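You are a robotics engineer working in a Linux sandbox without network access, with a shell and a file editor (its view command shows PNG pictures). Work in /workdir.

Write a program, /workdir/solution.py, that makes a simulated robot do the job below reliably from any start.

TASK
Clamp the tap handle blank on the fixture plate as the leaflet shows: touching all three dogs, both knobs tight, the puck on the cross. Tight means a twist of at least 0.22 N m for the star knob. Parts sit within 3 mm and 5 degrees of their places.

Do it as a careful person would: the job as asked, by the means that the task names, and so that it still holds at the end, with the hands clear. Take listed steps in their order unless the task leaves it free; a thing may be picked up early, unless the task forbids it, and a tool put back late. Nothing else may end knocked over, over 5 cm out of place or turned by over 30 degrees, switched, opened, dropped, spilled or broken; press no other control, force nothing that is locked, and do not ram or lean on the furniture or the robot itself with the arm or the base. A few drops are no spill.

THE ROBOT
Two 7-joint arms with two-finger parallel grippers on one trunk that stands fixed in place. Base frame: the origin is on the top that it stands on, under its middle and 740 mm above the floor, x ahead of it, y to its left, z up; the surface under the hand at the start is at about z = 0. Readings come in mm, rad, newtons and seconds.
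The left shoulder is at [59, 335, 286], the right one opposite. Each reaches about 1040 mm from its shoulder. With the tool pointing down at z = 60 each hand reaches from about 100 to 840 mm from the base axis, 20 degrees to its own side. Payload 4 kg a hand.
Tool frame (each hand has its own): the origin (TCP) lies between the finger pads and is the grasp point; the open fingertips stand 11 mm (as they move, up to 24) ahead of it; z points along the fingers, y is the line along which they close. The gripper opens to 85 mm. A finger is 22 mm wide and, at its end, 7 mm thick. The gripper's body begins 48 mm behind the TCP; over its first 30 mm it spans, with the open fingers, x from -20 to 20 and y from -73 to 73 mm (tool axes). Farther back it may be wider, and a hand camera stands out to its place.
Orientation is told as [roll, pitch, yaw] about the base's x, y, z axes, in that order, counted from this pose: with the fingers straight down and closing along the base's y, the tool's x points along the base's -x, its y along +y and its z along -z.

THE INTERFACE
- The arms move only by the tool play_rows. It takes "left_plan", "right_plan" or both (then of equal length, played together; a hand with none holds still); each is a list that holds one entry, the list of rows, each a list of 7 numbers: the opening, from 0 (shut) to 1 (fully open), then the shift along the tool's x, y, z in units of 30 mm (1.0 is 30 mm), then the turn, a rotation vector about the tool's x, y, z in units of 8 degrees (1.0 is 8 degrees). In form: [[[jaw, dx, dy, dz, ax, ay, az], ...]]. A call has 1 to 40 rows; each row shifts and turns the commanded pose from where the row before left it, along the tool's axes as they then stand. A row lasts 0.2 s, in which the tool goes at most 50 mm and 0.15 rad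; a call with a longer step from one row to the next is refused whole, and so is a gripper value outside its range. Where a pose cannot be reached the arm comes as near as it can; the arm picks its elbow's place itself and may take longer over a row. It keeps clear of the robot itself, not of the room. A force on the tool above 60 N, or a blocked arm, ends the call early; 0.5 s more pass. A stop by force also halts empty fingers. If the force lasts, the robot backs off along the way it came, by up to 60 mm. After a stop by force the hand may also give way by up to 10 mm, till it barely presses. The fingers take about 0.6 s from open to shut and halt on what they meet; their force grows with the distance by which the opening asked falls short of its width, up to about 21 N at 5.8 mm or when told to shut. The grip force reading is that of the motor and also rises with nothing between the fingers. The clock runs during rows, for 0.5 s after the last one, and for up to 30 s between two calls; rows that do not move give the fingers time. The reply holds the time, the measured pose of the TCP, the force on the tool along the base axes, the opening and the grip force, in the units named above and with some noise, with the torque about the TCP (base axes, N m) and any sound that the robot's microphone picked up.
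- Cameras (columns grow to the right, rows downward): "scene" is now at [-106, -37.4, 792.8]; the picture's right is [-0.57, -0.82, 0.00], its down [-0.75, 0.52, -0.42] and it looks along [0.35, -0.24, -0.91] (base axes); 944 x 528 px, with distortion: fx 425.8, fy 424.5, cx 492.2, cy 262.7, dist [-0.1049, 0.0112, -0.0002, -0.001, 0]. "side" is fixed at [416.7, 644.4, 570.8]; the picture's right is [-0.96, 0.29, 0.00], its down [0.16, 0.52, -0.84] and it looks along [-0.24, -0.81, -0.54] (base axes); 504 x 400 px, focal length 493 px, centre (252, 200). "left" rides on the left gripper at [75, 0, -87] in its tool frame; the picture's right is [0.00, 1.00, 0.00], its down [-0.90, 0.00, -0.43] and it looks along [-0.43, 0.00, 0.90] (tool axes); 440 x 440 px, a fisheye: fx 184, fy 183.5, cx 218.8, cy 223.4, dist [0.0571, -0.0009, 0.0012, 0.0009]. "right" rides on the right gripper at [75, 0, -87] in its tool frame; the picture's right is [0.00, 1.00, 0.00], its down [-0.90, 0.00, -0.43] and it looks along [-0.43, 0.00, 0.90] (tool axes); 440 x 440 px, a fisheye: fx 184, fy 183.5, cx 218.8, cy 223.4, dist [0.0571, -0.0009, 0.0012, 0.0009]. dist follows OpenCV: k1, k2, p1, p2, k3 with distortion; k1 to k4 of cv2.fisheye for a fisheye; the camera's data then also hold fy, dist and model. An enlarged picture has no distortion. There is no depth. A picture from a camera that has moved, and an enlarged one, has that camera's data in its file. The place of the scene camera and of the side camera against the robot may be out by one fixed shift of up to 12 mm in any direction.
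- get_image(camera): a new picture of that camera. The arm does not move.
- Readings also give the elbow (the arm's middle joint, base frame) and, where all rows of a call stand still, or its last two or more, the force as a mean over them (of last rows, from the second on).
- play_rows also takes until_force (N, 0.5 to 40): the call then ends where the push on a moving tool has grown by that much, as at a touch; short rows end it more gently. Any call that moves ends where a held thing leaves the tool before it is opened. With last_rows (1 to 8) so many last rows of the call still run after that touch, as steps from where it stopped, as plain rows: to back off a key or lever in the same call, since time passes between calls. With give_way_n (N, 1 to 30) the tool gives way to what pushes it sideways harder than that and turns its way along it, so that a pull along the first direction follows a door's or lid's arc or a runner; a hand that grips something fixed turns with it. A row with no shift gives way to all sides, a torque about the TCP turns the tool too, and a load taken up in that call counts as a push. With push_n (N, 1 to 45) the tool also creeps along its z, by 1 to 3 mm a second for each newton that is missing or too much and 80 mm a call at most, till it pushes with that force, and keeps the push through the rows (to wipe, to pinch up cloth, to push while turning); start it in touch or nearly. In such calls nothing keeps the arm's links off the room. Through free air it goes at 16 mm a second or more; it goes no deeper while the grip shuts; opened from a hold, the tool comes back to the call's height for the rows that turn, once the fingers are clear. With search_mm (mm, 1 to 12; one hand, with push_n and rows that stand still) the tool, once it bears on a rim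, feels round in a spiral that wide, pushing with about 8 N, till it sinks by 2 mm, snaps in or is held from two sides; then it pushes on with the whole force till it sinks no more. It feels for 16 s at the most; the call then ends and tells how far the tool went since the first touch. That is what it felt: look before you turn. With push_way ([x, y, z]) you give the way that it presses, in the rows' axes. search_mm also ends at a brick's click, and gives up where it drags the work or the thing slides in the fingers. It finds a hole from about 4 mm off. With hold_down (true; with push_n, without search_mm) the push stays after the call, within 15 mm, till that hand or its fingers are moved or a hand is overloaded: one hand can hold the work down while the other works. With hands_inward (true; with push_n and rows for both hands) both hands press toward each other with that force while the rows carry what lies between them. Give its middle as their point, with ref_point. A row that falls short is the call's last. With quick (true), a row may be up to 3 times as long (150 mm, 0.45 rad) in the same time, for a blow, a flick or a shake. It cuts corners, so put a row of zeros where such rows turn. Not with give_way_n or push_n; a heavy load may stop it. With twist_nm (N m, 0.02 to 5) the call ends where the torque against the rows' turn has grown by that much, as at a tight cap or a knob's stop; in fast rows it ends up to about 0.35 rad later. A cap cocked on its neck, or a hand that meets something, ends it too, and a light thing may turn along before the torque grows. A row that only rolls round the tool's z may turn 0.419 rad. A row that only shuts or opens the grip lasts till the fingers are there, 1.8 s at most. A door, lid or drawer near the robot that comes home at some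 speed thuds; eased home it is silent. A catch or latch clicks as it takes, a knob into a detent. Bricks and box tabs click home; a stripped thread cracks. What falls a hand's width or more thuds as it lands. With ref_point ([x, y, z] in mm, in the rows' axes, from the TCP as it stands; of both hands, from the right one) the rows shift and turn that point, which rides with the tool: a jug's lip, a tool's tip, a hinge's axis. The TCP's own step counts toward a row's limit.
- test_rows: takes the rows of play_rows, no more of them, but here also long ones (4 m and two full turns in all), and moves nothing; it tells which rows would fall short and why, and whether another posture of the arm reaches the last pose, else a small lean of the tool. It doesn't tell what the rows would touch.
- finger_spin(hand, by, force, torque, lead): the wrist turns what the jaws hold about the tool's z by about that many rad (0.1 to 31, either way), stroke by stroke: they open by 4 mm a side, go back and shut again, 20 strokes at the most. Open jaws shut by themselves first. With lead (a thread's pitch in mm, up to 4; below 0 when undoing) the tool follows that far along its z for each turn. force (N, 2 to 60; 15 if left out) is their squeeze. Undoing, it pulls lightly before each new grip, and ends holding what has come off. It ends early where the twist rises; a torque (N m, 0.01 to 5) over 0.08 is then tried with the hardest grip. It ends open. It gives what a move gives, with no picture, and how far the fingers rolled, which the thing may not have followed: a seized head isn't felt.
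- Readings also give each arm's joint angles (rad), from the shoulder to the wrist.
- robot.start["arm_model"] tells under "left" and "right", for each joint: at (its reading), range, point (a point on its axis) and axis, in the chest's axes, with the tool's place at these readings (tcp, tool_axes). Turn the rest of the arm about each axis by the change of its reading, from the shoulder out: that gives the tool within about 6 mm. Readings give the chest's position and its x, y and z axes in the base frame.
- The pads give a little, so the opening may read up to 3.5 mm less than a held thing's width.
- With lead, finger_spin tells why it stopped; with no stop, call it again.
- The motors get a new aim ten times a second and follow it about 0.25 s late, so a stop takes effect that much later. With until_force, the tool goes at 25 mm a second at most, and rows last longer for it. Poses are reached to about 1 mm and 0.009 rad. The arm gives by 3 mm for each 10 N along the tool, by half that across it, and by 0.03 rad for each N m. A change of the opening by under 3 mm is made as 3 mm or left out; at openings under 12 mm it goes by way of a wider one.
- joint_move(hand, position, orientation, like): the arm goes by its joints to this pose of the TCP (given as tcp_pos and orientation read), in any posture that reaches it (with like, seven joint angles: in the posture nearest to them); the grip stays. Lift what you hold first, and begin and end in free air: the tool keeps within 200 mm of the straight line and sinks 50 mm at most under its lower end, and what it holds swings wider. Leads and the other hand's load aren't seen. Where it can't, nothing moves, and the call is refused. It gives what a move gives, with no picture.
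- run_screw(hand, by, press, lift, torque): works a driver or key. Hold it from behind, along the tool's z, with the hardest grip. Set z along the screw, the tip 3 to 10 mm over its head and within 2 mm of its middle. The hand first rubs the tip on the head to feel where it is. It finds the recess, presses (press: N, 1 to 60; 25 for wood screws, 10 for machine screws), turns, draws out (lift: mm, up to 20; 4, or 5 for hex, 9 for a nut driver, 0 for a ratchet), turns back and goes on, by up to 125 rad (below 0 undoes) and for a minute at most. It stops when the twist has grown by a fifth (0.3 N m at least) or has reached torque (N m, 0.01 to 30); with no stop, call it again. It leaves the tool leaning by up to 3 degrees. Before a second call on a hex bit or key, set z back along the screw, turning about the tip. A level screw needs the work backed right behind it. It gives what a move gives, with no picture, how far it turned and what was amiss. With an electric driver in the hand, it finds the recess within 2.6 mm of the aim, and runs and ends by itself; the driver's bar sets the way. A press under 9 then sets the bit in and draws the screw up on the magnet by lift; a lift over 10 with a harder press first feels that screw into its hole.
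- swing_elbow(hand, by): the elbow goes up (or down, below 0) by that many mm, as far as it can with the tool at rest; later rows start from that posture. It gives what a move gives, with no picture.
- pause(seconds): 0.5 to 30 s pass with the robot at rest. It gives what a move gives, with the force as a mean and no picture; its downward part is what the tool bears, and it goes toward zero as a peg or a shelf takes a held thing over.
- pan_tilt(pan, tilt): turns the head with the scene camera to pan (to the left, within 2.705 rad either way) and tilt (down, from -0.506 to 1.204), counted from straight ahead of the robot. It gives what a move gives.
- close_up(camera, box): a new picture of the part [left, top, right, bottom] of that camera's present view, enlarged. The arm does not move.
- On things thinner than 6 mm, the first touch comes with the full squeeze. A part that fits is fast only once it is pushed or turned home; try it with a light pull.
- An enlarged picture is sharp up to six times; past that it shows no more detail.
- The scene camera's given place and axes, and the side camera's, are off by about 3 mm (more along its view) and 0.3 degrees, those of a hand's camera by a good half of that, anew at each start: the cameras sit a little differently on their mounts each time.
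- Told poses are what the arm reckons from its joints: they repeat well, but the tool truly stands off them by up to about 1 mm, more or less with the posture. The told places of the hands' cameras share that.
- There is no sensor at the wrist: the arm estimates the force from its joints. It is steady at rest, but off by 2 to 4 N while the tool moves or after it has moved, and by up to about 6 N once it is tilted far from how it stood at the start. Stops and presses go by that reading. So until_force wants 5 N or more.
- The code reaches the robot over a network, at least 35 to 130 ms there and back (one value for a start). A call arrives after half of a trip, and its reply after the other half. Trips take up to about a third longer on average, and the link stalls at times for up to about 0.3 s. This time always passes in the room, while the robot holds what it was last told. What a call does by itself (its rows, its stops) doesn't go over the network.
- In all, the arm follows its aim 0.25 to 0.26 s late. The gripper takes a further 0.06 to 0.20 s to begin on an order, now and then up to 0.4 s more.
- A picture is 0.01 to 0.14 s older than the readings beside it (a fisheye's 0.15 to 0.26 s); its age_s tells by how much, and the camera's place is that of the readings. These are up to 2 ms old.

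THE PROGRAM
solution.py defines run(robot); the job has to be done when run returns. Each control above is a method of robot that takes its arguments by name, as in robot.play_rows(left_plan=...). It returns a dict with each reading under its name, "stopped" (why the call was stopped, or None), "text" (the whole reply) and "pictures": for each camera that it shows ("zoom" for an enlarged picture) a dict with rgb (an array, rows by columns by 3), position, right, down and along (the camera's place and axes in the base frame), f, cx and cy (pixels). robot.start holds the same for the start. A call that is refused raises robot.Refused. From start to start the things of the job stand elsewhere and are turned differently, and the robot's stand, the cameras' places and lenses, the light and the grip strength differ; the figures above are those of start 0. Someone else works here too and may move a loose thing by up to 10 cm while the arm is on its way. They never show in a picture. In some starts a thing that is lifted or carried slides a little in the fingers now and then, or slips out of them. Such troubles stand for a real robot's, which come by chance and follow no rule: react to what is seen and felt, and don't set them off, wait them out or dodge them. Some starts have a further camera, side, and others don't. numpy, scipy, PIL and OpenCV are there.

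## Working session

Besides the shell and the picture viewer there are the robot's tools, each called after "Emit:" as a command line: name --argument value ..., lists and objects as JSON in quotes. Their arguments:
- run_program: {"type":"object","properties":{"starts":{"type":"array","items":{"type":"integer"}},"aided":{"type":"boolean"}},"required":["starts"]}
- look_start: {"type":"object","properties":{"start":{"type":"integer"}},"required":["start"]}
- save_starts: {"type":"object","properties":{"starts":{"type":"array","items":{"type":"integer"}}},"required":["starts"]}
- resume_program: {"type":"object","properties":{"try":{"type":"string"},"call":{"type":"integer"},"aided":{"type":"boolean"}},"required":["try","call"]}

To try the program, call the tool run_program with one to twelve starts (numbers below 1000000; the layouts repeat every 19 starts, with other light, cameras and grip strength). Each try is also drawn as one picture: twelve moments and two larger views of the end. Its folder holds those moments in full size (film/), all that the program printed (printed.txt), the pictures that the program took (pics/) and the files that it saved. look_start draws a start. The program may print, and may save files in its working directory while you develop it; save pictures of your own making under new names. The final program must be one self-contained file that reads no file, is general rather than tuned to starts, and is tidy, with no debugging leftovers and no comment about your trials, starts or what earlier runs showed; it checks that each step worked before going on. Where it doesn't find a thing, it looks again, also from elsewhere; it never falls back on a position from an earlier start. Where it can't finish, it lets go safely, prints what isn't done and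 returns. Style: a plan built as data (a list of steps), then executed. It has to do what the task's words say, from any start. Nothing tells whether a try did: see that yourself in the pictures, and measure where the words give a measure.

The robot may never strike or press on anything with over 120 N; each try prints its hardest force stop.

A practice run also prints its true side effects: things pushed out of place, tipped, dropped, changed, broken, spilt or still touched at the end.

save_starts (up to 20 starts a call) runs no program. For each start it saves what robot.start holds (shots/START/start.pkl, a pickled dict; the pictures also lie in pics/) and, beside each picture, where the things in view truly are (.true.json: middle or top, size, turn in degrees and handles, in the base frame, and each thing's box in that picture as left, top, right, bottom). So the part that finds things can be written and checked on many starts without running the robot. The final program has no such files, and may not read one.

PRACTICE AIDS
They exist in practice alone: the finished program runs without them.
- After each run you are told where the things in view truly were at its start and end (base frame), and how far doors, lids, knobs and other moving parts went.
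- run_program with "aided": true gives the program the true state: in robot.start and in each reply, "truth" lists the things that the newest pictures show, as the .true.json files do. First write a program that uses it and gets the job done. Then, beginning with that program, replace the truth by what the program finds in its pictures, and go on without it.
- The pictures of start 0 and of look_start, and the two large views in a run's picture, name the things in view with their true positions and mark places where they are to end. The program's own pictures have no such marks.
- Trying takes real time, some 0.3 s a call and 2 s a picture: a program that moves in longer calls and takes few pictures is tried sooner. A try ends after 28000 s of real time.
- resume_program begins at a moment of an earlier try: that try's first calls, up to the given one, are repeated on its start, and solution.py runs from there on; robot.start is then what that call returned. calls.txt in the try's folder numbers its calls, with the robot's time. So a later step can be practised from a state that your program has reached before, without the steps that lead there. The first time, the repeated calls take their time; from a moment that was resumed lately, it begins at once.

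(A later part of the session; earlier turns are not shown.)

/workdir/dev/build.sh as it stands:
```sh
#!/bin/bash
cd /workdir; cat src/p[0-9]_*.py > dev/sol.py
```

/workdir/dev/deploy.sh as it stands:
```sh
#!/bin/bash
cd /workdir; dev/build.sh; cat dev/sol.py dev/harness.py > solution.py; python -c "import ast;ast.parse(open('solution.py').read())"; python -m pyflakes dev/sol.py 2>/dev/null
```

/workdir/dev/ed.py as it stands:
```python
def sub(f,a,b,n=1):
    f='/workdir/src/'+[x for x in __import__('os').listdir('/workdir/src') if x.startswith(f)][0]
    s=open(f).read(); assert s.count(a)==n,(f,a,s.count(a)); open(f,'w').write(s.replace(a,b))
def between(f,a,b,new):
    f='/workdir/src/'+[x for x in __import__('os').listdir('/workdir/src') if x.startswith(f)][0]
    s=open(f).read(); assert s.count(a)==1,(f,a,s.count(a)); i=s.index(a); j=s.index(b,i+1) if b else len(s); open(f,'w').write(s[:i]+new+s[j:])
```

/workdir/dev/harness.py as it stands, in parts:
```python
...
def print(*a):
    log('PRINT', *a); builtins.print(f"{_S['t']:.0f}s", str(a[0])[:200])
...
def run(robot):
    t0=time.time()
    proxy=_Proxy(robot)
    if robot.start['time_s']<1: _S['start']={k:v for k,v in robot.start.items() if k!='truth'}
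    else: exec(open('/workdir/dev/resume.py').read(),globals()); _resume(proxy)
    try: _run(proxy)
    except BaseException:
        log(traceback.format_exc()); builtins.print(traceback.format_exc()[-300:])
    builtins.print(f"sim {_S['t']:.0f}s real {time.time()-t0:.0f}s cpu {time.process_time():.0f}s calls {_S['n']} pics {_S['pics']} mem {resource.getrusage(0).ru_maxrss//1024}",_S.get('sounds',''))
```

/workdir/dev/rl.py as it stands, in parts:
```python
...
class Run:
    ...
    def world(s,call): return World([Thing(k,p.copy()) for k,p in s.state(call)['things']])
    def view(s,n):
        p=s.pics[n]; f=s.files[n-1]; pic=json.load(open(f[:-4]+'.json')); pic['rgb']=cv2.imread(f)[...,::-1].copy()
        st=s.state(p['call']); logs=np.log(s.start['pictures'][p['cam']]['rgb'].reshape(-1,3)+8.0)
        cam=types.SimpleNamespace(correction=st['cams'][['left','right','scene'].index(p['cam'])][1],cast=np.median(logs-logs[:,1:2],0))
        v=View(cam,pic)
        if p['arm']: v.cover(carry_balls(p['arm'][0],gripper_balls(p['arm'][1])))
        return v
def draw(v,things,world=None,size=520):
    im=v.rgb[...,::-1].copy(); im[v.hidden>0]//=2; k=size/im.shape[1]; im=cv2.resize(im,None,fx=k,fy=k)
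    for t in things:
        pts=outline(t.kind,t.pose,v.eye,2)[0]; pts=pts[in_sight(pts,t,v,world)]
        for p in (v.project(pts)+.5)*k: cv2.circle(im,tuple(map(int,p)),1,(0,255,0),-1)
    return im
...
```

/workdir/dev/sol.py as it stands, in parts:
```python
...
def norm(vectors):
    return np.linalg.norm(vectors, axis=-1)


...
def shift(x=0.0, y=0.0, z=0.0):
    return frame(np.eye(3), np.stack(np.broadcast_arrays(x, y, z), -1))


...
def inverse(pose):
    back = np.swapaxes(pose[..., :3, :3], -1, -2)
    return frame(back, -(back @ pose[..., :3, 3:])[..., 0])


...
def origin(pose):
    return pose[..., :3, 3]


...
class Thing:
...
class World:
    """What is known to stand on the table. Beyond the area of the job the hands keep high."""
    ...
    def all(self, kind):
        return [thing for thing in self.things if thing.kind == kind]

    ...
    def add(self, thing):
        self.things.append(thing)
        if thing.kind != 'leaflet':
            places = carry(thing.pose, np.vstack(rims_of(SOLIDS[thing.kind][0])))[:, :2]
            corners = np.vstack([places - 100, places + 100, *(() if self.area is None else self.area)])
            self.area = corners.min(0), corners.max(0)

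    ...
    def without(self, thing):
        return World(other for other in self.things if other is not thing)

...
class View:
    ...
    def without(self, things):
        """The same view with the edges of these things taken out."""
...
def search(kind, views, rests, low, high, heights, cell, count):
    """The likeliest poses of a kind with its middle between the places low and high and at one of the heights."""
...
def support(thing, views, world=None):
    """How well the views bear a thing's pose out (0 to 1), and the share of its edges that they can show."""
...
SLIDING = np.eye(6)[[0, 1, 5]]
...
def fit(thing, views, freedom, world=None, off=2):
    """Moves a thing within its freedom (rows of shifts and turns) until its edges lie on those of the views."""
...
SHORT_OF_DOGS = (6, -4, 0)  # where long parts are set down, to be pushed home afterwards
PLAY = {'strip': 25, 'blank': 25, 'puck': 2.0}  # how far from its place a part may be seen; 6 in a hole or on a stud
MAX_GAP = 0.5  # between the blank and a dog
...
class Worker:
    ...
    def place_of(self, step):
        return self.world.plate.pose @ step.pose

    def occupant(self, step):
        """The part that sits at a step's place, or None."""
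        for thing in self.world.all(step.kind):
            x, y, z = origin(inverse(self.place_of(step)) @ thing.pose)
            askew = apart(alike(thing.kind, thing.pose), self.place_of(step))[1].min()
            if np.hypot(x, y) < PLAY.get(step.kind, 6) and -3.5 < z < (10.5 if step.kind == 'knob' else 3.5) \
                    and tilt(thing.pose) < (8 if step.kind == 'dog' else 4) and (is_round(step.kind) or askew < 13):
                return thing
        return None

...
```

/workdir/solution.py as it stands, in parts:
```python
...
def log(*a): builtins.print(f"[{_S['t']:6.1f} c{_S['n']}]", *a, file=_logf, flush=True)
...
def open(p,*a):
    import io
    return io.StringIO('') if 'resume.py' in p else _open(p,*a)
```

Emit:
resume_program --try "044_start209" --call 564 --aided true

```text
start 209: the program ran to its end; ended at 2706 s after 953 calls; force stops 0; side effects: none; picture: runs/059_start209/film.png
truly, at the start (base frame, mm): fixture plate middle [247.0, -143.0, 35.0], turned 168.0 degrees; brass stop dog middle [181.0, 112.0, 30.0], turned 21.0 degrees; brass stop dog middle [401.0, 197.0, 30.0], turned 150.0 degrees; brass stop dog middle [271.0, 208.0, 18.0], turned -171.0 degrees; fiberboard spoil strip middle [300.0, -611.0, 26.0], turned -1.0 degrees; walnut tap handle blank middle [302.0, -524.0, 34.0], turned -1.0 degrees; touch-off puck middle [271.0, 13.0, 20.0], turned -90.0 degrees; heel post middle [177.0, 6.0, 35.0], turned -9.0 degrees; clamp bar middle [244.0, -444.0, 28.0], turned -91.0 degrees; heel post middle [320.0, 164.0, 23.0], turned 40.0 degrees; clamp bar middle [364.0, -447.0, 28.0], turned -91.0 degrees; star knob middle [333.0, 109.0, 24.0], turned -9.0 degrees; star knob middle [329.0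, 33.0, 24.0], turned -134.0 degrees; fixture leaflet middle [558.0, -214.0, 133.0], turned -91.0 degrees; pin board middle [290.0, 100.0, 14.0], turned -90.0 degrees; green t-shirt middle [548.0, 578.0, 48.0], its own corners (two of the hem, then the upper outer ends) [[642.0, 586.0, 7.0], [537.0, 559.0, 6.0], [628.0, 707.0, 16.0], [617.0, 518.0, 5.0]], the middle of its top edge [437.0, 610.0, 9.0], 12% lying open
truly, at the end (base frame, mm): fixture plate middle [248.0, -143.0, 35.0], turned 168.0 degrees; brass stop dog middle [279.0, -221.0, 22.0], turned 52.0 degrees; brass stop dog middle [376.0, -195.0, 22.0], turned 91.0 degrees; brass stop dog middle [146.0, -193.0, 22.0], turned -148.0 degrees; fiberboard spoil strip middle [244.0, -175.0, 22.0], turned -13.0 degrees; walnut tap handle blank middle [244.0, -174.0, 38.0], turned -13.0 degrees; touch-off puck middle [271.0, 13.0, 20.0], turned -90.0 degrees; heel post middle [350.0, -97.0, 27.0], turned -102.0 degrees; clamp bar middle [166.0, -100.0, 56.0], turned 169.0 degrees; heel post middle [174.0, -61.0, 27.0], turned -97.0 degrees; clamp bar middle [341.0, -137.0, 56.0], turned 168.0 degrees; star knob middle [164.0, -105.0, 80.0], turned -172.0 degrees; star knob middle [341.0, -142.0, 73.0], turned -107.0 degrees; folded green t-shirt middle [143.0, 616.0, 29.0], turned -89.0 degrees; folded green t-shirt middle [160.0, 621.0, 9.0], turned -91.0 degrees; stock board middle [302.0, -526.0, 11.0], turned -91.0 degrees
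911s Trouble with "survey the plate at (0, 0)": the right camera does not make out the plate
954s Trouble with "survey the plate at (0, 0)": the right camera does not make out the plate
996s Trouble with "survey the plate at (0, 0)": the right camera does not make out the plate
1038s Trouble with "survey the plate at (0, 0)": the right camera does not make out the plate
1080s Trouble with "survey the plate at (0, 0)": the right camera does not make out the plate
1122s Trouble with "survey the plate at (0, 0)": the right camera does not make out the plate
1167s Trouble with "survey the plate at (0, 0)": the right camera does not make out the plate
1212s Trouble with "survey the plate at (0, 0)": the right camera does not make out the plate
1256s Trouble with "survey the plate at (0, 0)": the right camera does not make out the plate
2068s Trouble with "put the dog at (-135, 25)": not found: dog, knob, post
2504s Trouble with "put the dog at (-135, 25)": not found: dog, post
2661s Trouble with "put the strip at (-2.4, 34.9)": there is no way to take the strip
2667s Trouble with "put the strip at (-2.4, 34.9)": there is no way to take the strip
2671s Trouble with "put the strip at (-2.4, 34.9)": there is no way to take the strip
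2674s Trouble with "put the strip at (-2.4, 34.9)": there is no way to take the strip
2678s Trouble with "put the strip at (-2.4, 34.9)": there is no way to take the strip
2681s Trouble with "put the strip at (-2.4, 34.9)": there is no way to take the strip
2685s Trouble with "put the strip at (-2.4, 34.9)": there is no way to take the strip
2689s Trouble with "put the strip at (-2.4, 34.9)": there is no way to take the strip
2693s Trouble with "put the strip at (-2.4, 34.9)": there is no way to take the strip
2697s Trouble with "put the strip at (-2.4, 34.9)": there is no way to take the strip
2701s Trouble with "put the strip at (-2.4, 34.9)": there is no way to take the strip
2704s Trouble with "put the strip at (-2.4, 34.9)": there is no way to take the strip
2706s Not done: put the strip at (-2.4, 34.9); put the post at (-90, -65); put the post at (90, -65); tighten the knob at (90, -20); verify the blank at (-2.4, 34.9); put the puck at (-2.4, 34.9); check the
sim 2706s real 2506s cpu 255s calls 953 pics 475 mem 223
```

```bash
cd /workdir; bash dev/deploy.sh
```

```text
(no output)
```

Emit:
run_program --starts '[209,206]' --aided true

```text
start 209: the program ran to its end; ended at 985 s after 605 calls; force stops 0; side effects: none; picture: runs/060_start209/film.png
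truly, at the start (base frame, mm): fixture plate middle [247.0, -143.0, 35.0], turned 168.0 degrees; brass stop dog middle [181.0, 112.0, 30.0], turned 21.0 degrees; brass stop dog middle [401.0, 197.0, 30.0], turned 150.0 degrees; brass stop dog middle [271.0, 208.0, 18.0], turned -171.0 degrees; fiberboard spoil strip middle [300.0, -611.0, 26.0], turned -1.0 degrees; walnut tap handle blank middle [302.0, -524.0, 34.0], turned -1.0 degrees; touch-off puck middle [271.0, 13.0, 20.0], turned -90.0 degrees; heel post middle [177.0, 6.0, 35.0], turned -9.0 degrees; clamp bar middle [244.0, -444.0, 28.0], turned -91.0 degrees; heel post middle [320.0, 164.0, 23.0], turned 40.0 degrees; clamp bar middle [364.0, -447.0, 28.0], turned -91.0 degrees; star knob middle [333.0, 109.0, 24.0], turned -9.0 degrees; star knob middle [329.0, 33.0, 24.0], turned -134.0 degrees; fixture leaflet middle [558.0, -214.0, 133.0], turned -91.0 degrees; pin board middle [290.0, 100.0, 14.0], turned -90.0 degrees; green t-shirt middle [548.0, 578.0, 48.0], its own corners (two of the hem, then the upper outer ends) [[642.0, 586.0, 7.0], [537.0, 559.0, 6.0], [628.0, 707.0, 16.0], [617.0, 518.0, 5.0]], the middle of its top edge [437.0, 610.0, 9.0], 12% lying open
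truly, at the end (base frame, mm): fixture plate middle [248.0, -142.0, 35.0], turned 168.0 degrees; brass stop dog middle [278.0, -221.0, 22.0], turned 38.0 degrees; brass stop dog middle [376.0, -194.0, 22.0], turned 112.0 degrees; brass stop dog middle [146.0, -193.0, 22.0], turned -93.0 degrees; fiberboard spoil strip middle [243.0, -177.0, 22.0], turned -12.0 degrees; walnut tap handle blank middle [244.0, -177.0, 38.0], turned -12.0 degrees; touch-off puck middle [243.0, -175.0, 58.0], turned -101.0 degrees; heel post middle [349.0, -97.0, 27.0], turned -91.0 degrees; clamp bar middle [166.0, -100.0, 56.0], turned 168.0 degrees; heel post middle [174.0, -60.0, 27.0], turned -98.0 degrees; clamp bar middle [342.0, -136.0, 56.0], turned 169.0 degrees; star knob middle [164.0, -104.0, 73.0], turned -48.0 degrees; star knob middle [340.0, -141.0, 73.0], turned -116.0 degrees; folded green t-shirt middle [143.0, 616.0, 29.0], turned -89.0 degrees; folded green t-shirt middle [160.0, 621.0, 9.0], turned -91.0 degrees; stock board middle [302.0, -526.0, 11.0], turned -91.0 degrees
984s The blank is clamped.
sim 984s real 1402s cpu 42s calls 605 pics 146 mem 221

start 206: the program ran to its end; ended at 1091 s after 644 calls; force stops 0; side effects: none; picture: runs/060_start206/film.png
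truly, at the start (base frame, mm): fixture plate middle [220.0, -200.0, 35.0], turned -90.0 degrees; brass stop dog middle [287.0, 19.0, 30.0], turned -143.0 degrees; brass stop dog middle [193.0, -8.0, 18.0], turned 140.0 degrees; brass stop dog middle [211.0, 26.0, 30.0], turned 59.0 degrees; fiberboard spoil strip middle [260.0, -605.0, 26.0], turned 0.0 degrees; walnut tap handle blank middle [260.0, -518.0, 34.0], turned 0.0 degrees; touch-off puck middle [352.0, 7.0, 16.0], turned 43.0 degrees; heel post middle [179.0, 91.0, 35.0], turned -139.0 degrees; clamp bar middle [201.0, -440.0, 28.0], turned -90.0 degrees; heel post middle [291.0, 163.0, 35.0], turned 172.0 degrees; clamp bar middle [321.0, -440.0, 28.0], turned -90.0 degrees; star knob middle [260.0, 103.0, 24.0], turned 178.0 degrees; star knob middle [351.0, 95.0, 12.0], turned -174.0 degrees; fixture leaflet middle [502.0, -161.0, 133.0], turned -94.0 degrees; pin board middle [225.0, 100.0, 14.0], turned -88.0 degrees
truly, at the end (base frame, mm): fixture plate middle [223.0, -200.0, 35.0], turned -89.0 degrees; brass stop dog middle [246.0, -64.0, 22.0], turned -123.0 degrees; brass stop dog middle [294.0, -290.0, 22.0], turned 136.0 degrees; brass stop dog middle [292.0, -155.0, 22.0], turned 30.0 degrees; fiberboard spoil strip middle [258.0, -197.0, 22.0], turned 91.0 degrees; walnut tap handle blank middle [257.0, -197.0, 38.0], turned 91.0 degrees; touch-off puck middle [259.0, -198.0, 58.0], turned -56.0 degrees; heel post middle [159.0, -291.0, 27.0], turned -104.0 degrees; clamp bar middle [200.0, -291.0, 56.0], turned -89.0 degrees; heel post middle [157.0, -111.0, 27.0], turned -95.0 degrees; clamp bar middle [198.0, -110.0, 56.0], turned -89.0 degrees; star knob middle [202.0, -110.0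, 73.0], turned -71.0 degrees; star knob middle [204.0, -290.0, 73.0], turned -114.0 degrees; folded green t-shirt middle [93.0, 616.0, 29.0], turned -89.0 degrees; stock board middle [260.0, -520.0, 11.0], turned -90.0 degrees; folded green t-shirt middle [110.0, 621.0, 9.0], turned -91.0 degrees
799s Trouble with "tighten the knob at (90, -20)": something has moved at the knob
1090s The blank is clamped.
sim 1090s real 1594s cpu 46s calls 644 pics 143 mem 291
```

```bash
cd /workdir; grep -E "STEP|PRINT|GAPS|LOCATE|PLATE|REVIEW|found|THREAD|SEAT" runs/060_start206/log.txt | awk -F'[][]' '{split($2,a," "); if (a[1]>560 && a[1]<830) print}' | cut -c1-260
```

```text
[ 570.6 c385]  PLATE [0.64, 0.64] elev 64 moved [-2.   0.2] err [-0.9 -0.3 -0. ] trueT0 yaw-89.0
[ 593.3 c396]  PLATE [0.76, 0.76] elev 61 moved [ 2.4 -0.1] err [ 1.6 -0.4 -0. ] trueT0 yaw-89.0
[ 603.0 c404]  PLATE [0.64, 0.64] elev 49 moved [-0.3  0.5] err [ 1.3  0.2 -0. ] trueT0 yaw-89.0
[ 612.8 c411] STEP snug the blank at (-2.4, 34.9) cpu 40
[ 614.1 c413]  PLATE [0.78, 0.78] elev 64 moved [-0.1 -0.3] err [ 1.1 -0.1 -0. ] trueT0 yaw-89.0
[ 614.1 c413]  LOCATE blank off [0. 0.] 0.0 err [ 1.1 -0.3 -0. ] trueT0 yaw91.0 [0.78, 0.78, 0.71] pic 111
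[ 619.6 c419]  GAPS blank [0.02, 0.33, 0.2] pic 114 dog tilts ['0', '0', '0']
[ 619.6 c419] STEP square the bar at (-90, -20) cpu 40
[ 621.7 c421]  PLATE [0.78, 0.78] elev 64 moved [-0.4 -0.1] err [ 0.7 -0.3 -0. ] trueT0 yaw-89.0
[ 621.7 c421]  LOCATE bar off [ 0.7 -0.1] 0.2 err [ 1.9  0.3 -0. ] trueT0 yaw-89.0 [0.78, 0.78, 0.62] pic 115
[ 621.7 c421] STEP square the bar at (90, -20) cpu 41
[ 623.7 c423]  PLATE [0.69, 0.69] elev 64 moved [ 0.9 -0.7] err [ 1.6 -1.  -0. ] trueT0 yaw-89.0
[ 623.7 c423]  LOCATE bar off [ 0.  -0.4] 3.8 err [ 2. -1. -0.] trueT0 yaw-85.0 [0.69, 0.69, 0.66] pic 116
[ 636.3 c426]  PLATE [0.74, 0.74] elev 49 moved [-2.3  0.7] err [-0.7 -0.4 -0. ] trueT0 yaw-89.0
[ 645.0 c432] STEP square the bar at (90, -20) cpu 41
[ 655.6 c435]  PLATE [0.68, 0.68] elev 52 moved [ 2.1 -0.4] err [ 1.5 -0.8 -0. ] trueT0 yaw-89.0
[ 655.6 c435]  LOCATE bar off [-0.4 -0.5] 0.0 err [ 0.7 -0.5 -0. ] trueT0 yaw-89.0 [0.68, 0.68, 0.6] pic 118
[ 655.6 c435] STEP tighten the knob at (-90, -20) cpu 41
[ 659.6 c437]  REVIEW knob moved [0.1 1.  0. ] err [1.1 0.1 0.1] trueT0 yaw170.0 [0.0, 0.27, 0.18, 0.0, 0.4, 0.29, 0.0, 0.0, 0.12, 0.0, 0.62, 0.0] lost []
[ 788.0 c490]   found knob [ 203.1 -110.8   72.9] T0.0 h-71.3 err [ 1.1 -0.8 -0.1] trueT0 yaw-71.0 [0.61]
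[ 788.0 c490] STEP tighten the knob at (90, -20) cpu 42
[ 798.7 c493]  REVIEW knob moved [-1.4 -0.9  0. ] err [ 4.6 -3.3  0.3] trueT0 yaw65.0 [0.0, 0.0, 0.0, 0.0, 0.0, 0.01, 0.0, 0.17, 0.0, 0.15, 0.51, 0.1, 0.0] lost ['knob [ 208.6 -293.3   80.3] T0.0 h38.7']
[ 798.7 c493] PRINT Trouble with "tighten the knob at (90, -20)": something has moved at the knob
[ 811.1 c498]   found knob [ 205.5 -290.5   81.2] T0.0 h4.8 err [ 1.5 -0.5  1.2] trueT0 yaw65.0 [0.1]
[ 811.1 c498] STEP tighten the knob at (90, -20) cpu 43
[ 823.3 c501]  REVIEW knob moved [-1.7  0.4  0. ] err [-0.3 -0.1  1.2] trueT0 yaw65.0 [0.0, 0.0, 0.0, 0.0, 0.03, 0.07, 0.0, 0.05, 0.0, 0.19, 0.6, 0.0, 0.59] lost []
```

```bash
cd /workdir; grep -E "STEP|PRINT|GAPS|LOCATE|PLATE|REVIEW|found|THREAD|SEAT|HOLD|LOWER|SEARCH|INSPECT|identify" runs/060_start206/log.txt | awk -F'[][]' '{split($2,a," "); if (a[1]>470 && a[1]<615) print}' | cut -c1-230; echo; grep -E "STEP|PRINT|GAPS|LOCATE|found" runs/060_start209/log.txt | tail -24 | cut -c1-200
```

```text
[ 471.9 c322]  HOLD bar shift [0. 0. 0.] turn [0. 0. 0.] | old err [0.4 0.3 0.1] trueT0 yaw-90.0 | new err [0.4 0.3 0.1] trueT0 yaw-90.0 sup 0.7 0.71 pic 93
[ 471.9 c323]  PLATE [0.76, 0.76] elev 40 moved [0.4 0. ] err [ 1.6 -0.7 -0. ] trueT0 yaw-90.0
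[ 477.3 c327]  LOWER left -0.1 plate moved [0.4 0. ] -0.12
[ 477.3 c327]  SEAT True bar err [ 0.8  0.4 -0.1] trueT0 yaw-90.0
[ 479.4 c329]  INSPECT bar [ 196.8 -290.6   55.9] T0.0 h-0.2 {'expected': np.True_}
[ 482.4 c333]   found bar [ 196.6 -291.6   55.8] T0.0 h-0.2 err [ 0.6 -0.6 -0.2] trueT0 yaw-90.0 [0.7]
[ 482.4 c333] STEP put the knob at (-90, -20) cpu 37
[ 485.4 c335]  REVIEW knob moved [0.6 0.2 0. ] err [ 1.1 -0.2 -0.1] trueT0 yaw178.0 [0.0, 0.61, 0.0, 0.0, 0.0, 0.0, 0.0, 0.0, 0.0, 0.0, 0.0, 0.0] lost []
[ 496.9 c343]  HOLD knob shift [-1.8  0.   5.7] turn [0. 0. 0.] | old err [-0.2  1.   5.4] trueT1 yaw-90.0 | new err [-0.3 -0.7 -0.3] trueT1 yaw-90.0 sup 0.65 0.66 pic 98
[ 496.9 c344]  PLATE [0.65, 0.65] elev 64 moved [-0.1  0.5] err [ 1.4 -0.2 -0. ] trueT0 yaw-90.0
[ 501.3 c348]  LOWER left -0.4 plate moved [-0.1  0.5] 0.17
[ 504.1 c350]  THREAD True err [-0.3  0.6 -0.3] trueT0 yaw169.0 plate[220,-200,35]y-90t0 dog[246,-64,22]y-123t0 dog[290,-290,22]y145t0 dog[291,-155,22]y29t0 strip[255,-198,22]y90t0 blank[255,-198,38]y90t0
[ 504.1 c350]  SEAT True knob err [-0.3  0.6 -0.3] trueT0 yaw169.0
[ 505.1 c351]  INSPECT knob [ 199.7 -109.4   79.7] T0.0 h169.2 {'expected': np.True_}
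[ 508.1 c355]   found knob [ 201.  -110.1   80.1] T0.0 h169.6 err [ 1.  -0.1  0.1] trueT0 yaw170.0 [0.67]
[ 508.1 c355] STEP put the knob at (90, -20) cpu 38
[ 517.1 c358]  REVIEW knob moved [ 0.  -0.4  0. ] err [ 0.1 -0.6 -0.5] trueT3 yaw-174.0 [0.0, 0.56, 0.0, 0.0, 0.0, 0.0, 0.0, 0.0, 0.0, 0.0, 0.0, 0.0] lost []
[ 528.9 c366]  HOLD knob shift [0. 0. 0.] turn [0. 0. 0.] | old err [-0.2  0.8 -1. ] trueT3 yaw-150.0 | new err [-0.2  0.8 -1. ] trueT3 yaw-150.0 sup 0.48 0.53 pic 103
[ 528.9 c367]  PLATE [0.76, 0.76] elev 64 moved [-0.9  0.7] err [ 0.5  0.5 -0. ] trueT0 yaw-90.0
[ 533.6 c371]  LOWER left 0.3 plate moved [-0.9  0.7] 0.01
[ 537.0 c373]  THREAD True err [-0.8 -0.6  0.7] trueT0 yaw110.0 plate[221,-200,35]y-90t0 dog[246,-65,22]y-123t0 dog[291,-290,22]y145t0 dog[291,-155,22]y29t0 strip[255,-198,22]y90t0 blank[255,-198,38]y90t0
[ 537.0 c373]  SEAT True knob err [-0.8 -0.6  0.7] trueT0 yaw110.0
[ 538.0 c374]  INSPECT knob [ 200.2 -290.6   80.7] T0.0 h109.8 {'expected': np.True_}
[ 552.0 c379]   identify 0.56 knob [ 205.1 -291.    80.3] T0.0 h38.8
[ 552.0 c379]   found knob [ 205.1 -291.    80.3] T0.0 h38.8 err [ 1.1 -1.   0.3] trueT0 yaw99.0 [0.17]
[ 552.0 c379] STEP snug the blank at (-2.4, 34.9) cpu 39
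[ 555.3 c381]  PLATE [0.8, 0.8] elev 64 moved [ 3.5 -1. ] err [ 1.1 -0.5 -0. ] trueT0 yaw-89.0
[ 555.3 c381]  LOCATE blank off [ 0.6 -3. ] 1.1 err [ 0.9 -0.3 -0. ] trueT0 yaw90.0 [0.8, 0.8, 0.21] pic 107
[ 570.6 c385]  PLATE [0.64, 0.64] elev 64 moved [-2.   0.2] err [-0.9 -0.3 -0. ] trueT0 yaw-89.0
[ 593.3 c396]  PLATE [0.76, 0.76] elev 61 moved [ 2.4 -0.1] err [ 1.6 -0.4 -0. ] trueT0 yaw-89.0
[ 603.0 c404]  PLATE [0.64, 0.64] elev 49 moved [-0.3  0.5] err [ 1.3  0.2 -0. ] trueT0 yaw-89.0
[ 612.8 c411] STEP snug the blank at (-2.4, 34.9) cpu 40
[ 614.1 c413]  PLATE [0.78, 0.78] elev 64 moved [-0.1 -0.3] err [ 1.1 -0.1 -0. ] trueT0 yaw-89.0
[ 614.1 c413]  LOCATE blank off [0. 0.] 0.0 err [ 1.1 -0.3 -0. ] trueT0 yaw91.0 [0.78, 0.78, 0.71] pic 111

[ 576.0 c385]   found knob [ 339.4 -141.9   80.1] T0.0 h128.2 err [0.4 0.1 0.1] trueT0 yaw128.0 [0.56]
[ 576.0 c385] STEP put the knob at (90, -20) cpu 37
[ 609.1 c408]   found knob [ 163.7 -103.8   79.7] T0.0 h-172.2 err [ 0.7  0.2 -0.3] trueT0 yaw-172.0 [0.57]
[ 609.1 c408] STEP snug the blank at (-2.4, 34.9) cpu 38
[ 612.0 c410]  LOCATE blank off [ 0.2 -0.2] 0.4 err [ 0.2  0.8 -0. ] trueT0 yaw-12.0 [0.72, 0.72, 0.51] pic 112
[ 621.8 c416]  GAPS blank [0.33, 0.33, 0.51] pic 115 dog tilts ['0', '0', '0']
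[ 668.9 c445] STEP snug the blank at (-2.4, 34.9) cpu 39
[ 671.8 c447]  LOCATE blank off [-0.1  0.3] 0.1 err [-0.1  0.2 -0. ] trueT0 yaw-12.0 [0.7, 0.7, 0.51] pic 119
[ 678.5 c453]  GAPS blank [0.2, 0.5, 0.18] pic 122 dog tilts ['0', '0', '0']
[ 678.5 c453] STEP square the bar at (-90, -20) cpu 39
[ 680.9 c455]  LOCATE bar off [-0.6  0.3] 1.2 err [-0.9 -0.3 -0. ] trueT0 yaw169.0 [0.76, 0.76, 0.57] pic 123
[ 680.9 c455] STEP square the bar at (90, -20) cpu 39
[ 683.0 c457]  LOCATE bar off [0.2 0.2] 0.2 err [ 0.2 -0.6 -0. ] trueT0 yaw168.0 [0.71, 0.71, 0.61] pic 124
[ 683.0 c457] STEP tighten the knob at (-90, -20) cpu 39
[ 794.6 c505]   found knob [ 340.5 -141.8   73.6] T0.0 h-176.7 err [ 0.5 -0.8  0.6] trueT0 yaw-116.0 [0.56]
[ 794.6 c505] STEP tighten the knob at (90, -20) cpu 40
[ 944.4 c566]   found knob [ 163.7 -104.6   73.8] T0.0 h-169.0 err [-0.3 -0.6  0.8] trueT0 yaw-49.0 [0.58]
[ 944.4 c566] STEP verify the blank at (-2.4, 34.9) cpu 41
[ 947.2 c568]  LOCATE blank off [0.6 0.4] 0.1 err [-0.9 -0.5 -0. ] trueT0 yaw-12.0 [0.61, 0.61, 0.52] pic 131
[ 953.5 c574]  GAPS blank [0.07, 0.35, 0.62] pic 134 dog tilts ['0', '0', '0']
[ 953.5 c574] STEP put the puck at (-2.4, 34.9) cpu 41
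[ 978.4 c595]   found puck [ 243.2 -175.    58.3] T0.0 h94.1 err [ 0.2 -0.   0.3] trueT0 yaw-101.0 [0.61]
[ 978.4 c595] STEP check the plate at (0, 0) cpu 42
[ 984.0 c605] PRINT The blank is clamped.
```

```bash
cd /workdir; python - <<'E'
import sys; sys.path.insert(0,'/workdir/dev')
from ed import *
sub('p8', "'puck': 2.0}", "'puck': 1.35}")
sub('p8', '''        for thing in self.world.all(step.kind):
            x, y, z = origin(inverse(self.place_of(step)) @ thing.pose)
''', '''        play = PLAY.get(step.kind, 6) + 0.15 * self.tries[step]
        for thing in self.world.all(step.kind):
            x, y, z = origin(inverse(self.place_of(step)) @ thing.pose)
''')
sub('p8', "if np.hypot(x, y) < PLAY.get(step.kind, 6) and", "if np.hypot(x, y) < play and")
E
bash dev/deploy.sh; echo "060_start209 505" > dev/resume.txt; ls dev/hook.py
```

```text
ls: cannot access 'dev/hook.py': No such file or directory
```

Emit:
resume_program --try "044_start209" --call 564 --aided true

```text
start 209: the program ran to its end; ended at 1269 s after 234 calls; force stops 0; side effects: none; picture: runs/061_start209/film.png
truly, at the start (base frame, mm): fixture plate middle [247.0, -143.0, 35.0], turned 168.0 degrees; brass stop dog middle [181.0, 112.0, 30.0], turned 21.0 degrees; brass stop dog middle [401.0, 197.0, 30.0], turned 150.0 degrees; brass stop dog middle [271.0, 208.0, 18.0], turned -171.0 degrees; fiberboard spoil strip middle [300.0, -611.0, 26.0], turned -1.0 degrees; walnut tap handle blank middle [302.0, -524.0, 34.0], turned -1.0 degrees; touch-off puck middle [271.0, 13.0, 20.0], turned -90.0 degrees; heel post middle [177.0, 6.0, 35.0], turned -9.0 degrees; clamp bar middle [244.0, -444.0, 28.0], turned -91.0 degrees; heel post middle [320.0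, 164.0, 23.0], turned 40.0 degrees; clamp bar middle [364.0, -447.0, 28.0], turned -91.0 degrees; star knob middle [333.0, 109.0, 24.0], turned -9.0 degrees; star knob middle [329.0, 33.0, 24.0], turned -134.0 degrees; fixture leaflet middle [558.0, -214.0, 133.0], turned -91.0 degrees; pin board middle [290.0, 100.0, 14.0], turned -90.0 degrees; green t-shirt middle [548.0, 578.0, 48.0], its own corners (two of the hem, then the upper outer ends) [[642.0, 586.0, 7.0], [537.0, 559.0, 6.0], [628.0, 707.0, 16.0], [617.0, 518.0, 5.0]], the middle of its top edge [437.0, 610.0, 9.0], 12% lying open
truly, at the end (base frame, mm): fixture plate middle [248.0, -143.0, 35.0], turned 168.0 degrees; brass stop dog middle [279.0, -221.0, 22.0], turned 52.0 degrees; brass stop dog middle [376.0, -194.0, 22.0], turned 90.0 degrees; brass stop dog middle [146.0, -194.0, 22.0], turned -147.0 degrees; fiberboard spoil strip middle [244.0, -178.0, 22.0], turned -12.0 degrees; walnut tap handle blank middle [244.0, -177.0, 38.0], turned -12.0 degrees; touch-off puck middle [245.0, -179.0, 58.0], turned -102.0 degrees; heel post middle [350.0, -97.0, 27.0], turned -102.0 degrees; clamp bar middle [166.0, -101.0, 56.0], turned 169.0 degrees; heel post middle [174.0, -61.0, 27.0], turned -97.0 degrees; clamp bar middle [341.0, -137.0, 56.0], turned 168.0 degrees; star knob middle [164.0, -105.0, 73.0], turned -53.0 degrees; star knob middle [341.0, -142.0, 73.0], turned -108.0 degrees; folded green t-shirt middle [143.0, 616.0, 29.0], turned -89.0 degrees; folded green t-shirt middle [160.0, 621.0, 9.0], turned -91.0 degrees; stock board middle [302.0, -526.0, 11.0], turned -91.0 degrees
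1268s The blank is clamped.
sim 1268s real 644s cpu 9s calls 234 pics 52 mem 202
```

```bash
cd /workdir; grep -E "STEP|PRINT|GAPS|LOCATE|found|LOOSEN|SHOVED|PINCHED" runs/061_start209/log.txt | cut -c1-230; grep -E "twist_nm': 0.4" runs/061_start209/log.txt | cut -c1-330
```

```text
[   0.0 c0] STEP tighten the knob at (90, -20) cpu 0
[ 995.4 c48]   found knob [ 164.7 -105.7   73.8] T0.0 h-112.1 err [ 0.7 -0.7  0.8] trueT0 yaw-52.0 [0.59]
[ 995.4 c48] STEP verify the blank at (-2.4, 34.9) cpu 1
[ 997.4 c50]  LOCATE blank off [ 0.8 -3.7] 2.0 err [-0.1 -0.5 -0. ] trueT0 yaw-14.0 [0.61, 0.61, 0.49] pic 4
[ 997.4 c50]  LOOSEN tighten the knob at (-90, -20)
[1020.8 c61]  LOOSEN tighten the knob at (90, -20)
[1043.8 c72] STEP snug the blank at (-2.4, 34.9) cpu 2
[1046.2 c74]  LOCATE blank off [ 0.3 -4.8] 2.3 err [-0.7  0.5 -0. ] trueT0 yaw-13.0 [0.7, 0.7, 0.49] pic 7
[1060.4 c83]  SHOVED plate[248,-143,35]y168t0 dog[279,-221,22]y52t0 dog[376,-195,22]y91t0 dog[146,-194,22]y-148t0 strip[244,-178,22]y-12t0 blank[244,-178,38]y-12t0
[1073.6 c92]  SHOVED plate[248,-143,35]y168t0 dog[279,-221,22]y52t0 dog[376,-195,22]y91t1 dog[146,-194,22]y-148t0 strip[244,-178,22]y-12t0 blank[244,-178,38]y-12t0
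[1088.6 c100]  PINCHED plate[248,-143,35]y168t0 dog[279,-221,22]y52t0 dog[376,-195,22]y91t0 dog[146,-194,22]y-148t0 strip[244,-178,22]y-12t0 blank[244,-178,38]y-12t0
[1088.6 c100] STEP snug the blank at (-2.4, 34.9) cpu 3
[1090.6 c102]  LOCATE blank off [0.1 0.3] 0.1 err [-0.1  0.2 -0. ] trueT0 yaw-12.0 [0.71, 0.71, 0.52] pic 11
[1096.0 c108]  GAPS blank [-0.0, 0.28, 0.47] pic 14 dog tilts ['0', '0', '0']
[1096.0 c108] STEP snug the blank at (-2.4, 34.9) cpu 3
[1098.0 c110]  LOCATE blank off [0.1 0.5] 0.0 err [ 0.2 -0.4 -0. ] trueT0 yaw-12.0 [0.68, 0.68, 0.43] pic 15
[1103.7 c116]  GAPS blank [0.24, 0.42, 0.41] pic 18 dog tilts ['0', '0', '0']
[1103.7 c116] STEP square the bar at (-90, -20) cpu 3
[1106.1 c118]  LOCATE bar off [-0.1 -0.8] 0.8 err [-0.6  0.4 -0. ] trueT0 yaw167.0 [0.78, 0.78, 0.58] pic 19
[1106.1 c118] STEP square the bar at (90, -20) cpu 4
[1108.2 c120]  LOCATE bar off [0.1 0.4] 0.4 err [-0.3 -0.4 -0. ] trueT0 yaw169.0 [0.74, 0.74, 0.57] pic 20
[1108.2 c120] STEP tighten the knob at (-90, -20) cpu 4
[1141.4 c136]   found knob [ 340.3 -141.7   73.5] T0.0 h71.8 err [-0.7  0.3  0.5] trueT0 yaw-108.0 [0.57]
[1141.4 c136] STEP tighten the knob at (90, -20) cpu 4
[1170.4 c152]   found knob [ 164.5 -105.6   74.6] T0.0 h126.4 err [ 0.5 -0.6  1.6] trueT0 yaw-53.0 [0.55]
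[1170.4 c152] STEP verify the blank at (-2.4, 34.9) cpu 5
[1173.2 c154]  LOCATE blank off [-1.4 -0.2] 0.1 err [ 0.2  0.3 -0. ] trueT0 yaw-12.0 [0.64, 0.64, 0.52] pic 27
[1182.3 c160]  GAPS blank [0.27, 0.42, 0.34] pic 30 dog tilts ['1', '0', '0']
[1182.3 c160] STEP put the puck at (-2.4, 34.9) cpu 5
[1208.3 c181]   found puck [ 243.3 -174.6   57.5] T0.0 h4.1 err [-0.7  1.4 -0.5] trueT0 yaw-96.0 [0.54]
[1208.3 c181] STEP put the puck at (-2.4, 34.9) cpu 6
[1236.8 c203]   found puck [ 244.  -177.6   61.7] T0.0 h-133.2 err [1.  1.4 3.7] trueT0 yaw-100.0 [0.6]
[1236.8 c203] STEP put the puck at (-2.4, 34.9) cpu 7
[1261.2 c224]   found puck [ 245.5 -178.7   58.1] T0.0 h-132.6 err [0.5 0.3 0.1] trueT0 yaw-102.0 [0.61]
[1261.2 c224] STEP check the plate at (0, 0) cpu 8
[1267.6 c234] PRINT The blank is clamped.
[ 989.1 c42]     R 26 jaw 0 {'twist_nm': 0.4} -> [ 163.8 -105.9   92.8] [  -0.3    0.  -111.3] F [ 0.   0.7 -0.2] Tz -0.37 w 37.6 j [ 0.6  0.4 -0.6  2.4  0.5  0.5 -0.4] stopped in row 3 (right hand): the torque grew by the amount asked; the commanded pose is now the measured one 
[1133.2 c130]     R 26 jaw 0 {'twist_nm': 0.4} -> [ 340.  -142.5   95.8] [ 0.2  0.  71.4] F [ 1.   2.6 -1.3] Tz 0.0 w 37.6 j [ 1.5  0.8  1.4  2.2 -1.   1.  -1.4] stopped in row 7 (right hand): the torque grew by the amount asked; the commanded pose is now the measured one 
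[1163.2 c146]     R 26 jaw 0 {'twist_nm': 0.4} -> [ 163.9 -105.    95.6] [ -0.1  -0.3 126.4] F [-0.6 -0.5  2. ] Tz 0.1 w 37.6 j [ 2.1  0.7  1.5  2.5 -0.9  0.9 -0.9] stopped in row 8 (right hand): the torque grew by the amount asked; the commanded pose is now the measured one 
```

```bash
cd /workdir; cat dev/rl.py; grep -l "found puck" runs/0[3-6]*/log.txt | wc -l; grep -h -B7 "found puck" runs/061_start209/log.txt | grep -E "pic|found|INSPECT" | cut -c1-200; grep -n "MARKS" -A14 src/p2*.py | head -50; grep -n "'puck'" src/p2*.py
```

```text
"""helpers to reload a run: log, states, views"""
import re,glob,json,pickle,cv2,numpy as np,types
from sol import *
np.set_printoptions(precision=1,suppress=True,linewidth=200)
class Run:
    def __init__(s,run,start):
        s.dir=f'/workdir/runs/{run}_start{start}'
        s.log=open(s.dir+'/log.txt').read().split('\n')
        s.states=pickle.load(open(s.dir+'/states.pkl','rb'))
        s.files=sorted(glob.glob(s.dir+'/pics/*zoom.png'),key=lambda f:int(f.split('/')[-1].split('_')[0]))
        s.pics={}; arm={}
        for i,l in enumerate(s.log):
            m=re.match(r'\[\s*([\d.]+) c(\d+)\]\s+([LR]) \d+ jaw .*-> \[(.*?)\] \[(.*?)\] F.* w ([\d.]+)',l)
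            if m:
                f=lambda t:np.array(t.split(),float)
                arm[{'L':'left','R':'right'}[m[3]]]=(frame(Rotation.from_euler('xyz',f(m[5]),degrees=True).as_matrix(),f(m[4]))@DOWN,float(m[6]))
            m=re.match(r"\[\s*([\d.]+) c(\d+)\]\s+pic (\d+) \{'camera': '(\w+)'",l)
            if m: s.pics[int(m[3])]=dict(t=float(m[1]),call=int(m[2]),cam=m[4],arm=arm.get(m[4]),line=i)
        s.start=next(iter(s.states.values()))['start']
    def state(s,call):
        ks=[k for k in s.states if k<=call and s.states[k]['things']]
        return s.states[max(ks)] if ks else s.states[min(k for k in s.states if s.states[k]['things'])]
    def world(s,call): return World([Thing(k,p.copy()) for k,p in s.state(call)['things']])
    def view(s,n):
        p=s.pics[n]; f=s.files[n-1]; pic=json.load(open(f[:-4]+'.json')); pic['rgb']=cv2.imread(f)[...,::-1].copy()
        st=s.state(p['call']); logs=np.log(s.start['pictures'][p['cam']]['rgb'].reshape(-1,3)+8.0)
        cam=types.SimpleNamespace(correction=st['cams'][['left','right','scene'].index(p['cam'])][1],cast=np.median(logs-logs[:,1:2],0))
        v=View(cam,pic)
        if p['arm']: v.cover(carry_balls(p['arm'][0],gripper_balls(p['arm'][1])))
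        return v
def draw(v,things,world=None,size=520):
    im=v.rgb[...,::-1].copy(); im[v.hidden>0]//=2; k=size/im.shape[1]; im=cv2.resize(im,None,fx=k,fy=k)
    for t in things:
        pts=outline(t.kind,t.pose,v.eye,2)[0]; pts=pts[in_sight(pts,t,v,world)]
        for p in (v.project(pts)+.5)*k: cv2.circle(im,tuple(map(int,p)),1,(0,255,0),-1)
    return im
def rectify(v,pose,z,half=(170,170),k=2):
    u,w=np.meshgrid(np.arange(-half[0],half[0],1/k),np.arange(half[1],-half[1],-1/k))
    px=v.project(carry(pose,np.c_[u.ravel(),w.ravel(),np.full(u.size,z)])).astype(np.float32).reshape(*u.shape,2)
    im=cv2.remap(v.rgb[...,::-1].copy(),px[...,0],px[...,1],cv2.INTER_LINEAR)
    for a in range(-150,151,50):
        cv2.line(im,(int((a+half[0])*k),0),(int((a+half[0])*k),12),(0,255,0)); cv2.line(im,(0,int((half[1]-a)*k)),(12,int((half[1]-a)*k)),(0,255,0))
    return im
23
[1205.0 c177]  INSPECT puck [ 244.  -175.7   58. ] T0.0 h3.4 {'expected': np.True_}
[1206.4 c179]    pic 34 {'camera': 'right', 'box': [173, 177, 268, 271]}
[1208.3 c181]    pic 35 {'camera': 'right', 'box': [136, 118, 229, 208]}
[1208.3 c181]   found puck [ 243.3 -174.6   57.5] T0.0 h4.1 err [-0.7  1.4 -0.5] trueT0 yaw-96.0 [0.54]
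[1232.4 c199]  INSPECT puck [ 243.  -178.2   57.5] T0.0 h-133.0 {'expected': np.True_}
[1234.0 c201]    pic 39 {'camera': 'right', 'box': [178, 211, 260, 293]}
[1236.8 c203]    pic 40 {'camera': 'right', 'box': [206, 154, 295, 243]}
[1236.8 c203]   found puck [ 244.  -177.6   61.7] T0.0 h-133.2 err [1.  1.4 3.7] trueT0 yaw-100.0 [0.6]
[1256.8 c220]  INSPECT puck [ 244.4 -178.9   56.7] T0.0 h-131.8 {'expected': np.True_}
[1258.4 c222]    pic 44 {'camera': 'right', 'box': [178, 211, 259, 293]}
[1261.2 c224]    pic 45 {'camera': 'right', 'box': [206, 156, 295, 245]}
[1261.2 c224]   found puck [ 245.5 -178.7   58.1] T0.0 h-132.6 err [0.5 0.3 0.1] trueT0 yaw-102.0 [0.61]
58:MARKS = {  # lines that show on a thing's upper side or, at z = 0, on its underside
59-    'plate': [circle(10, *hole, PLATE_TOP) for hole in HOLES],
60-    'board': [circle(10.5, *hole, 28) for hole in ((-80, -60), (-80, 0), (-80, 60), (-10, 0), (-10, 60))],
61-    'blank': [circle(diameter, 0, 0, 24) for diameter in (36.8, 40.2)],
62-    'bar': [circle(9.6, 0, 0, 12), circle(9.6, 0, 0, 0), np.array([[30, -12, 12], [30, 12, 12]])],
63-}
64-FACES = {  # the height and the colour of an upper and a lower face
65-    'puck': [(16, 'steel'), (0, 'blue')], 'knob': [(23, 'grey'), (0, 'brass')],
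66-}
67-EXTENT = {kind: max(np.hypot(abs(s.x) + s.half_x, abs(s.y) + s.half_y) for s in solids) + 20
68-          for kind, solids in SOLIDS.items()}
69-
70-
71-def is_round(kind):
72-    return SOLIDS[kind][0].round
37:PARTS = {'blank': 1, 'strip': 1, 'bar': 2, 'puck': 1, 'dog': 3, 'knob': 2, 'post': 2}  # how many there are of each
38:SYMMETRY = {'plate': 360, 'blank': 180, 'strip': 180, 'bar': 360, 'puck': 15, 'dog': 15, 'knob': 60, 'post': 15}
39:WIDTHS = {'blank': 55, 'strip': 55, 'bar': 24, 'puck': 30, 'dog': 16, 'knob': 37.5, 'post': 22}  # between the fingers
49:    'puck': [rod(30, 0, 12, colour='blue', bevel=0.2), rod(24.7, 12, 16)],
65:    'puck': [(16, 'steel'), (0, 'blue')], 'knob': [(23, 'grey'), (0, 'brass')],
```

```bash
cd /workdir; cat > dev/t30.py <<'E'
import sys,glob,re,copy
sys.path.insert(0,'/workdir/dev')
from rl import *
ims=[]
for f in sorted(glob.glob('/workdir/runs/0[4-6]*/log.txt')+glob.glob('/workdir/runs/03[6-9]*/log.txt')):
    run,start=re.search(r'(\d+)_start(\d+)',f).groups()
    if 'found puck' not in open(f).read() or run=='059': continue
    try: R=Run(run,start)
    except Exception as e: continue
    for i,l in enumerate(R.log):
        m=re.search(r'found puck \[(.*?)\] T0.0.*err \[(.*?)\]',l)
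        if not m: continue
        c=np.array(m[1].split(),float); err=np.array(m[2].split(),float)
        if c[2]<52: continue
        ns=[n for n,p in R.pics.items() if p['line']<i][-2:]
        call=R.pics[ns[0]]['call']; w=R.world(call)
        blank=w.all('blank')[0]; w=World([t for t in w.things if t.kind!='puck'])
        views=[R.view(n) for n in ns]
        p0=Thing('puck',shift(*c[:2],50)); w.add(p0)
        old=origin(inverse(blank.pose)@p0.pose)[:2]
        out=[];sup=[]
        for v in views:
            p=fit(copy.copy(p0),[v],SLIDING,w.without(p0),off=3)
            b=fit(copy.copy(blank),[v],SLIDING,World([t for t in w.things if t is not blank and t is not p0]+[p]),off=3)
            out.append(origin(inverse(b.pose)@p.pose)[:2]); sup+= [support(p,[v])[0],support(b,[v],World([t for t in w.things if t is not blank and t is not p0]+[p]))[0]]
            if run=='061': ims.append(draw(v,[p,b],World([t for t in w.things if t is not blank and t is not p0]+[p]),420))
        print(run,start,'old',old,'zerr',err[2],'new',out[0],out[1],'diff',round(norm(out[0]-out[1]),1),np.round(sup,2).tolist())
cv2.imwrite('/tmp/a.png',np.vstack([np.hstack(ims[0::2]),np.hstack(ims[1::2])]))
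E
cd dev && python t30.py
```

```text
037 100 old [2.7 0.3] zerr 1.2 new [ 0.7 -0.6] [ 1.  -0.2] diff 0.4 [0.62, 0.69, 0.6, 0.6]
037 100 old [-0.3  0.9] zerr 1.8 new [0.2 0.1] [-0.1  0.3] diff 0.3 [0.63, 0.62, 0.6, 0.62]
037 109 old [-0.1 -1.6] zerr 0.2 new [-0.7 -0.4] [-0.3 -0.4] diff 0.3 [0.69, 0.68, 0.68, 0.65]
037 98 old [-0.7  0.3] zerr 0.7 new [0.7 0.3] [0.6 0.6] diff 0.3 [0.64, 0.71, 0.62, 0.64]
038 97 old [0.3 0. ] zerr 2.1 new [ 0.6 -0.8] [ 0.2 -0.6] diff 0.5 [0.67, 0.74, 0.64, 0.63]
039 128 old [-0.5 -0.1] zerr 1.8 new [0.4 1.4] [0.5 0.9] diff 0.5 [0.6, 0.68, 0.59, 0.61]
039 128 old [-0.1  1.1] zerr 2.5 new [0.  1.4] [0.2 1.2] diff 0.2 [0.63, 0.62, 0.63, 0.58]
039 151 old [1.1 0.9] zerr 0.5 new [0.4 0.8] [0.7 1. ] diff 0.4 [0.66, 0.71, 0.67, 0.57]
039 151 old [1.1 0.9] zerr 0.4 new [0.2 0.6] [0.4 0.9] diff 0.4 [0.66, 0.7, 0.67, 0.53]
039 151 old [1.8 0.6] zerr 0.5 new [2.2 1.3] [0.8 0.8] diff 1.4 [0.38, 0.73, 0.67, 0.56]
039 151 old [0.4 0.2] zerr 0.0 new [1.9 1. ] [0.6 0.4] diff 1.5 [0.37, 0.69, 0.67, 0.55]
039 151 old [1.1 0.8] zerr 0.2 new [0.4 0.2] [0.7 0.6] diff 0.4 [0.65, 0.74, 0.66, 0.58]
039 151 old [1.7 0.6] zerr 0.8 new [1.1 0.6] [1.4 0.9] diff 0.4 [0.66, 0.71, 0.66, 0.57]
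039 151 old [-0.1  0.6] zerr 0.9 new [0.6 0.6] [0.8 0.3] diff 0.4 [0.64, 0.76, 0.66, 0.68]
040 105 old [-1.2 -0.6] zerr 1.1 new [-1.  -0.3] [-1.  -0.6] diff 0.3 [0.61, 0.63, 0.59, 0.53]
043 135 old [0.6 3.5] zerr -0.1 new [1.1 2. ] [0.9 2.4] diff 0.5 [0.64, 0.68, 0.58, 0.64]
043 135 old [0.2 1.4] zerr 0.8 new [0.3 1.4] [-0.   1.5] diff 0.3 [0.65, 0.58, 0.6, 0.63]
060 206 old [0.2 1.2] zerr 0.2 new [0.3 1.4] [0.2 1.2] diff 0.3 [0.66, 0.58, 0.65, 0.22]
060 209 old [ 1. -2.] zerr 0.3 new [ 0.4 -1.3] [ 0.4 -1.6] diff 0.3 [0.67, 0.63, 0.59, 0.5]
061 209 old [ 0.1 -3. ] zerr -0.5 new [ 2.6 -1.6] [ 0.6 -1.9] diff 2.0 [0.1, 0.33, 0.58, 0.63]
061 209 old [-0.8  1. ] zerr 3.7 new [-2.1 -2.8] [0.7 1.4] diff 5.1 [0.05, 0.62, 0.6, 0.53]
061 209 old [-2.6  0.8] zerr 0.1 new [-2.3 -2.7] [-1.2  0.6] diff 3.5 [0.05, 0.62, 0.58, 0.49]
```

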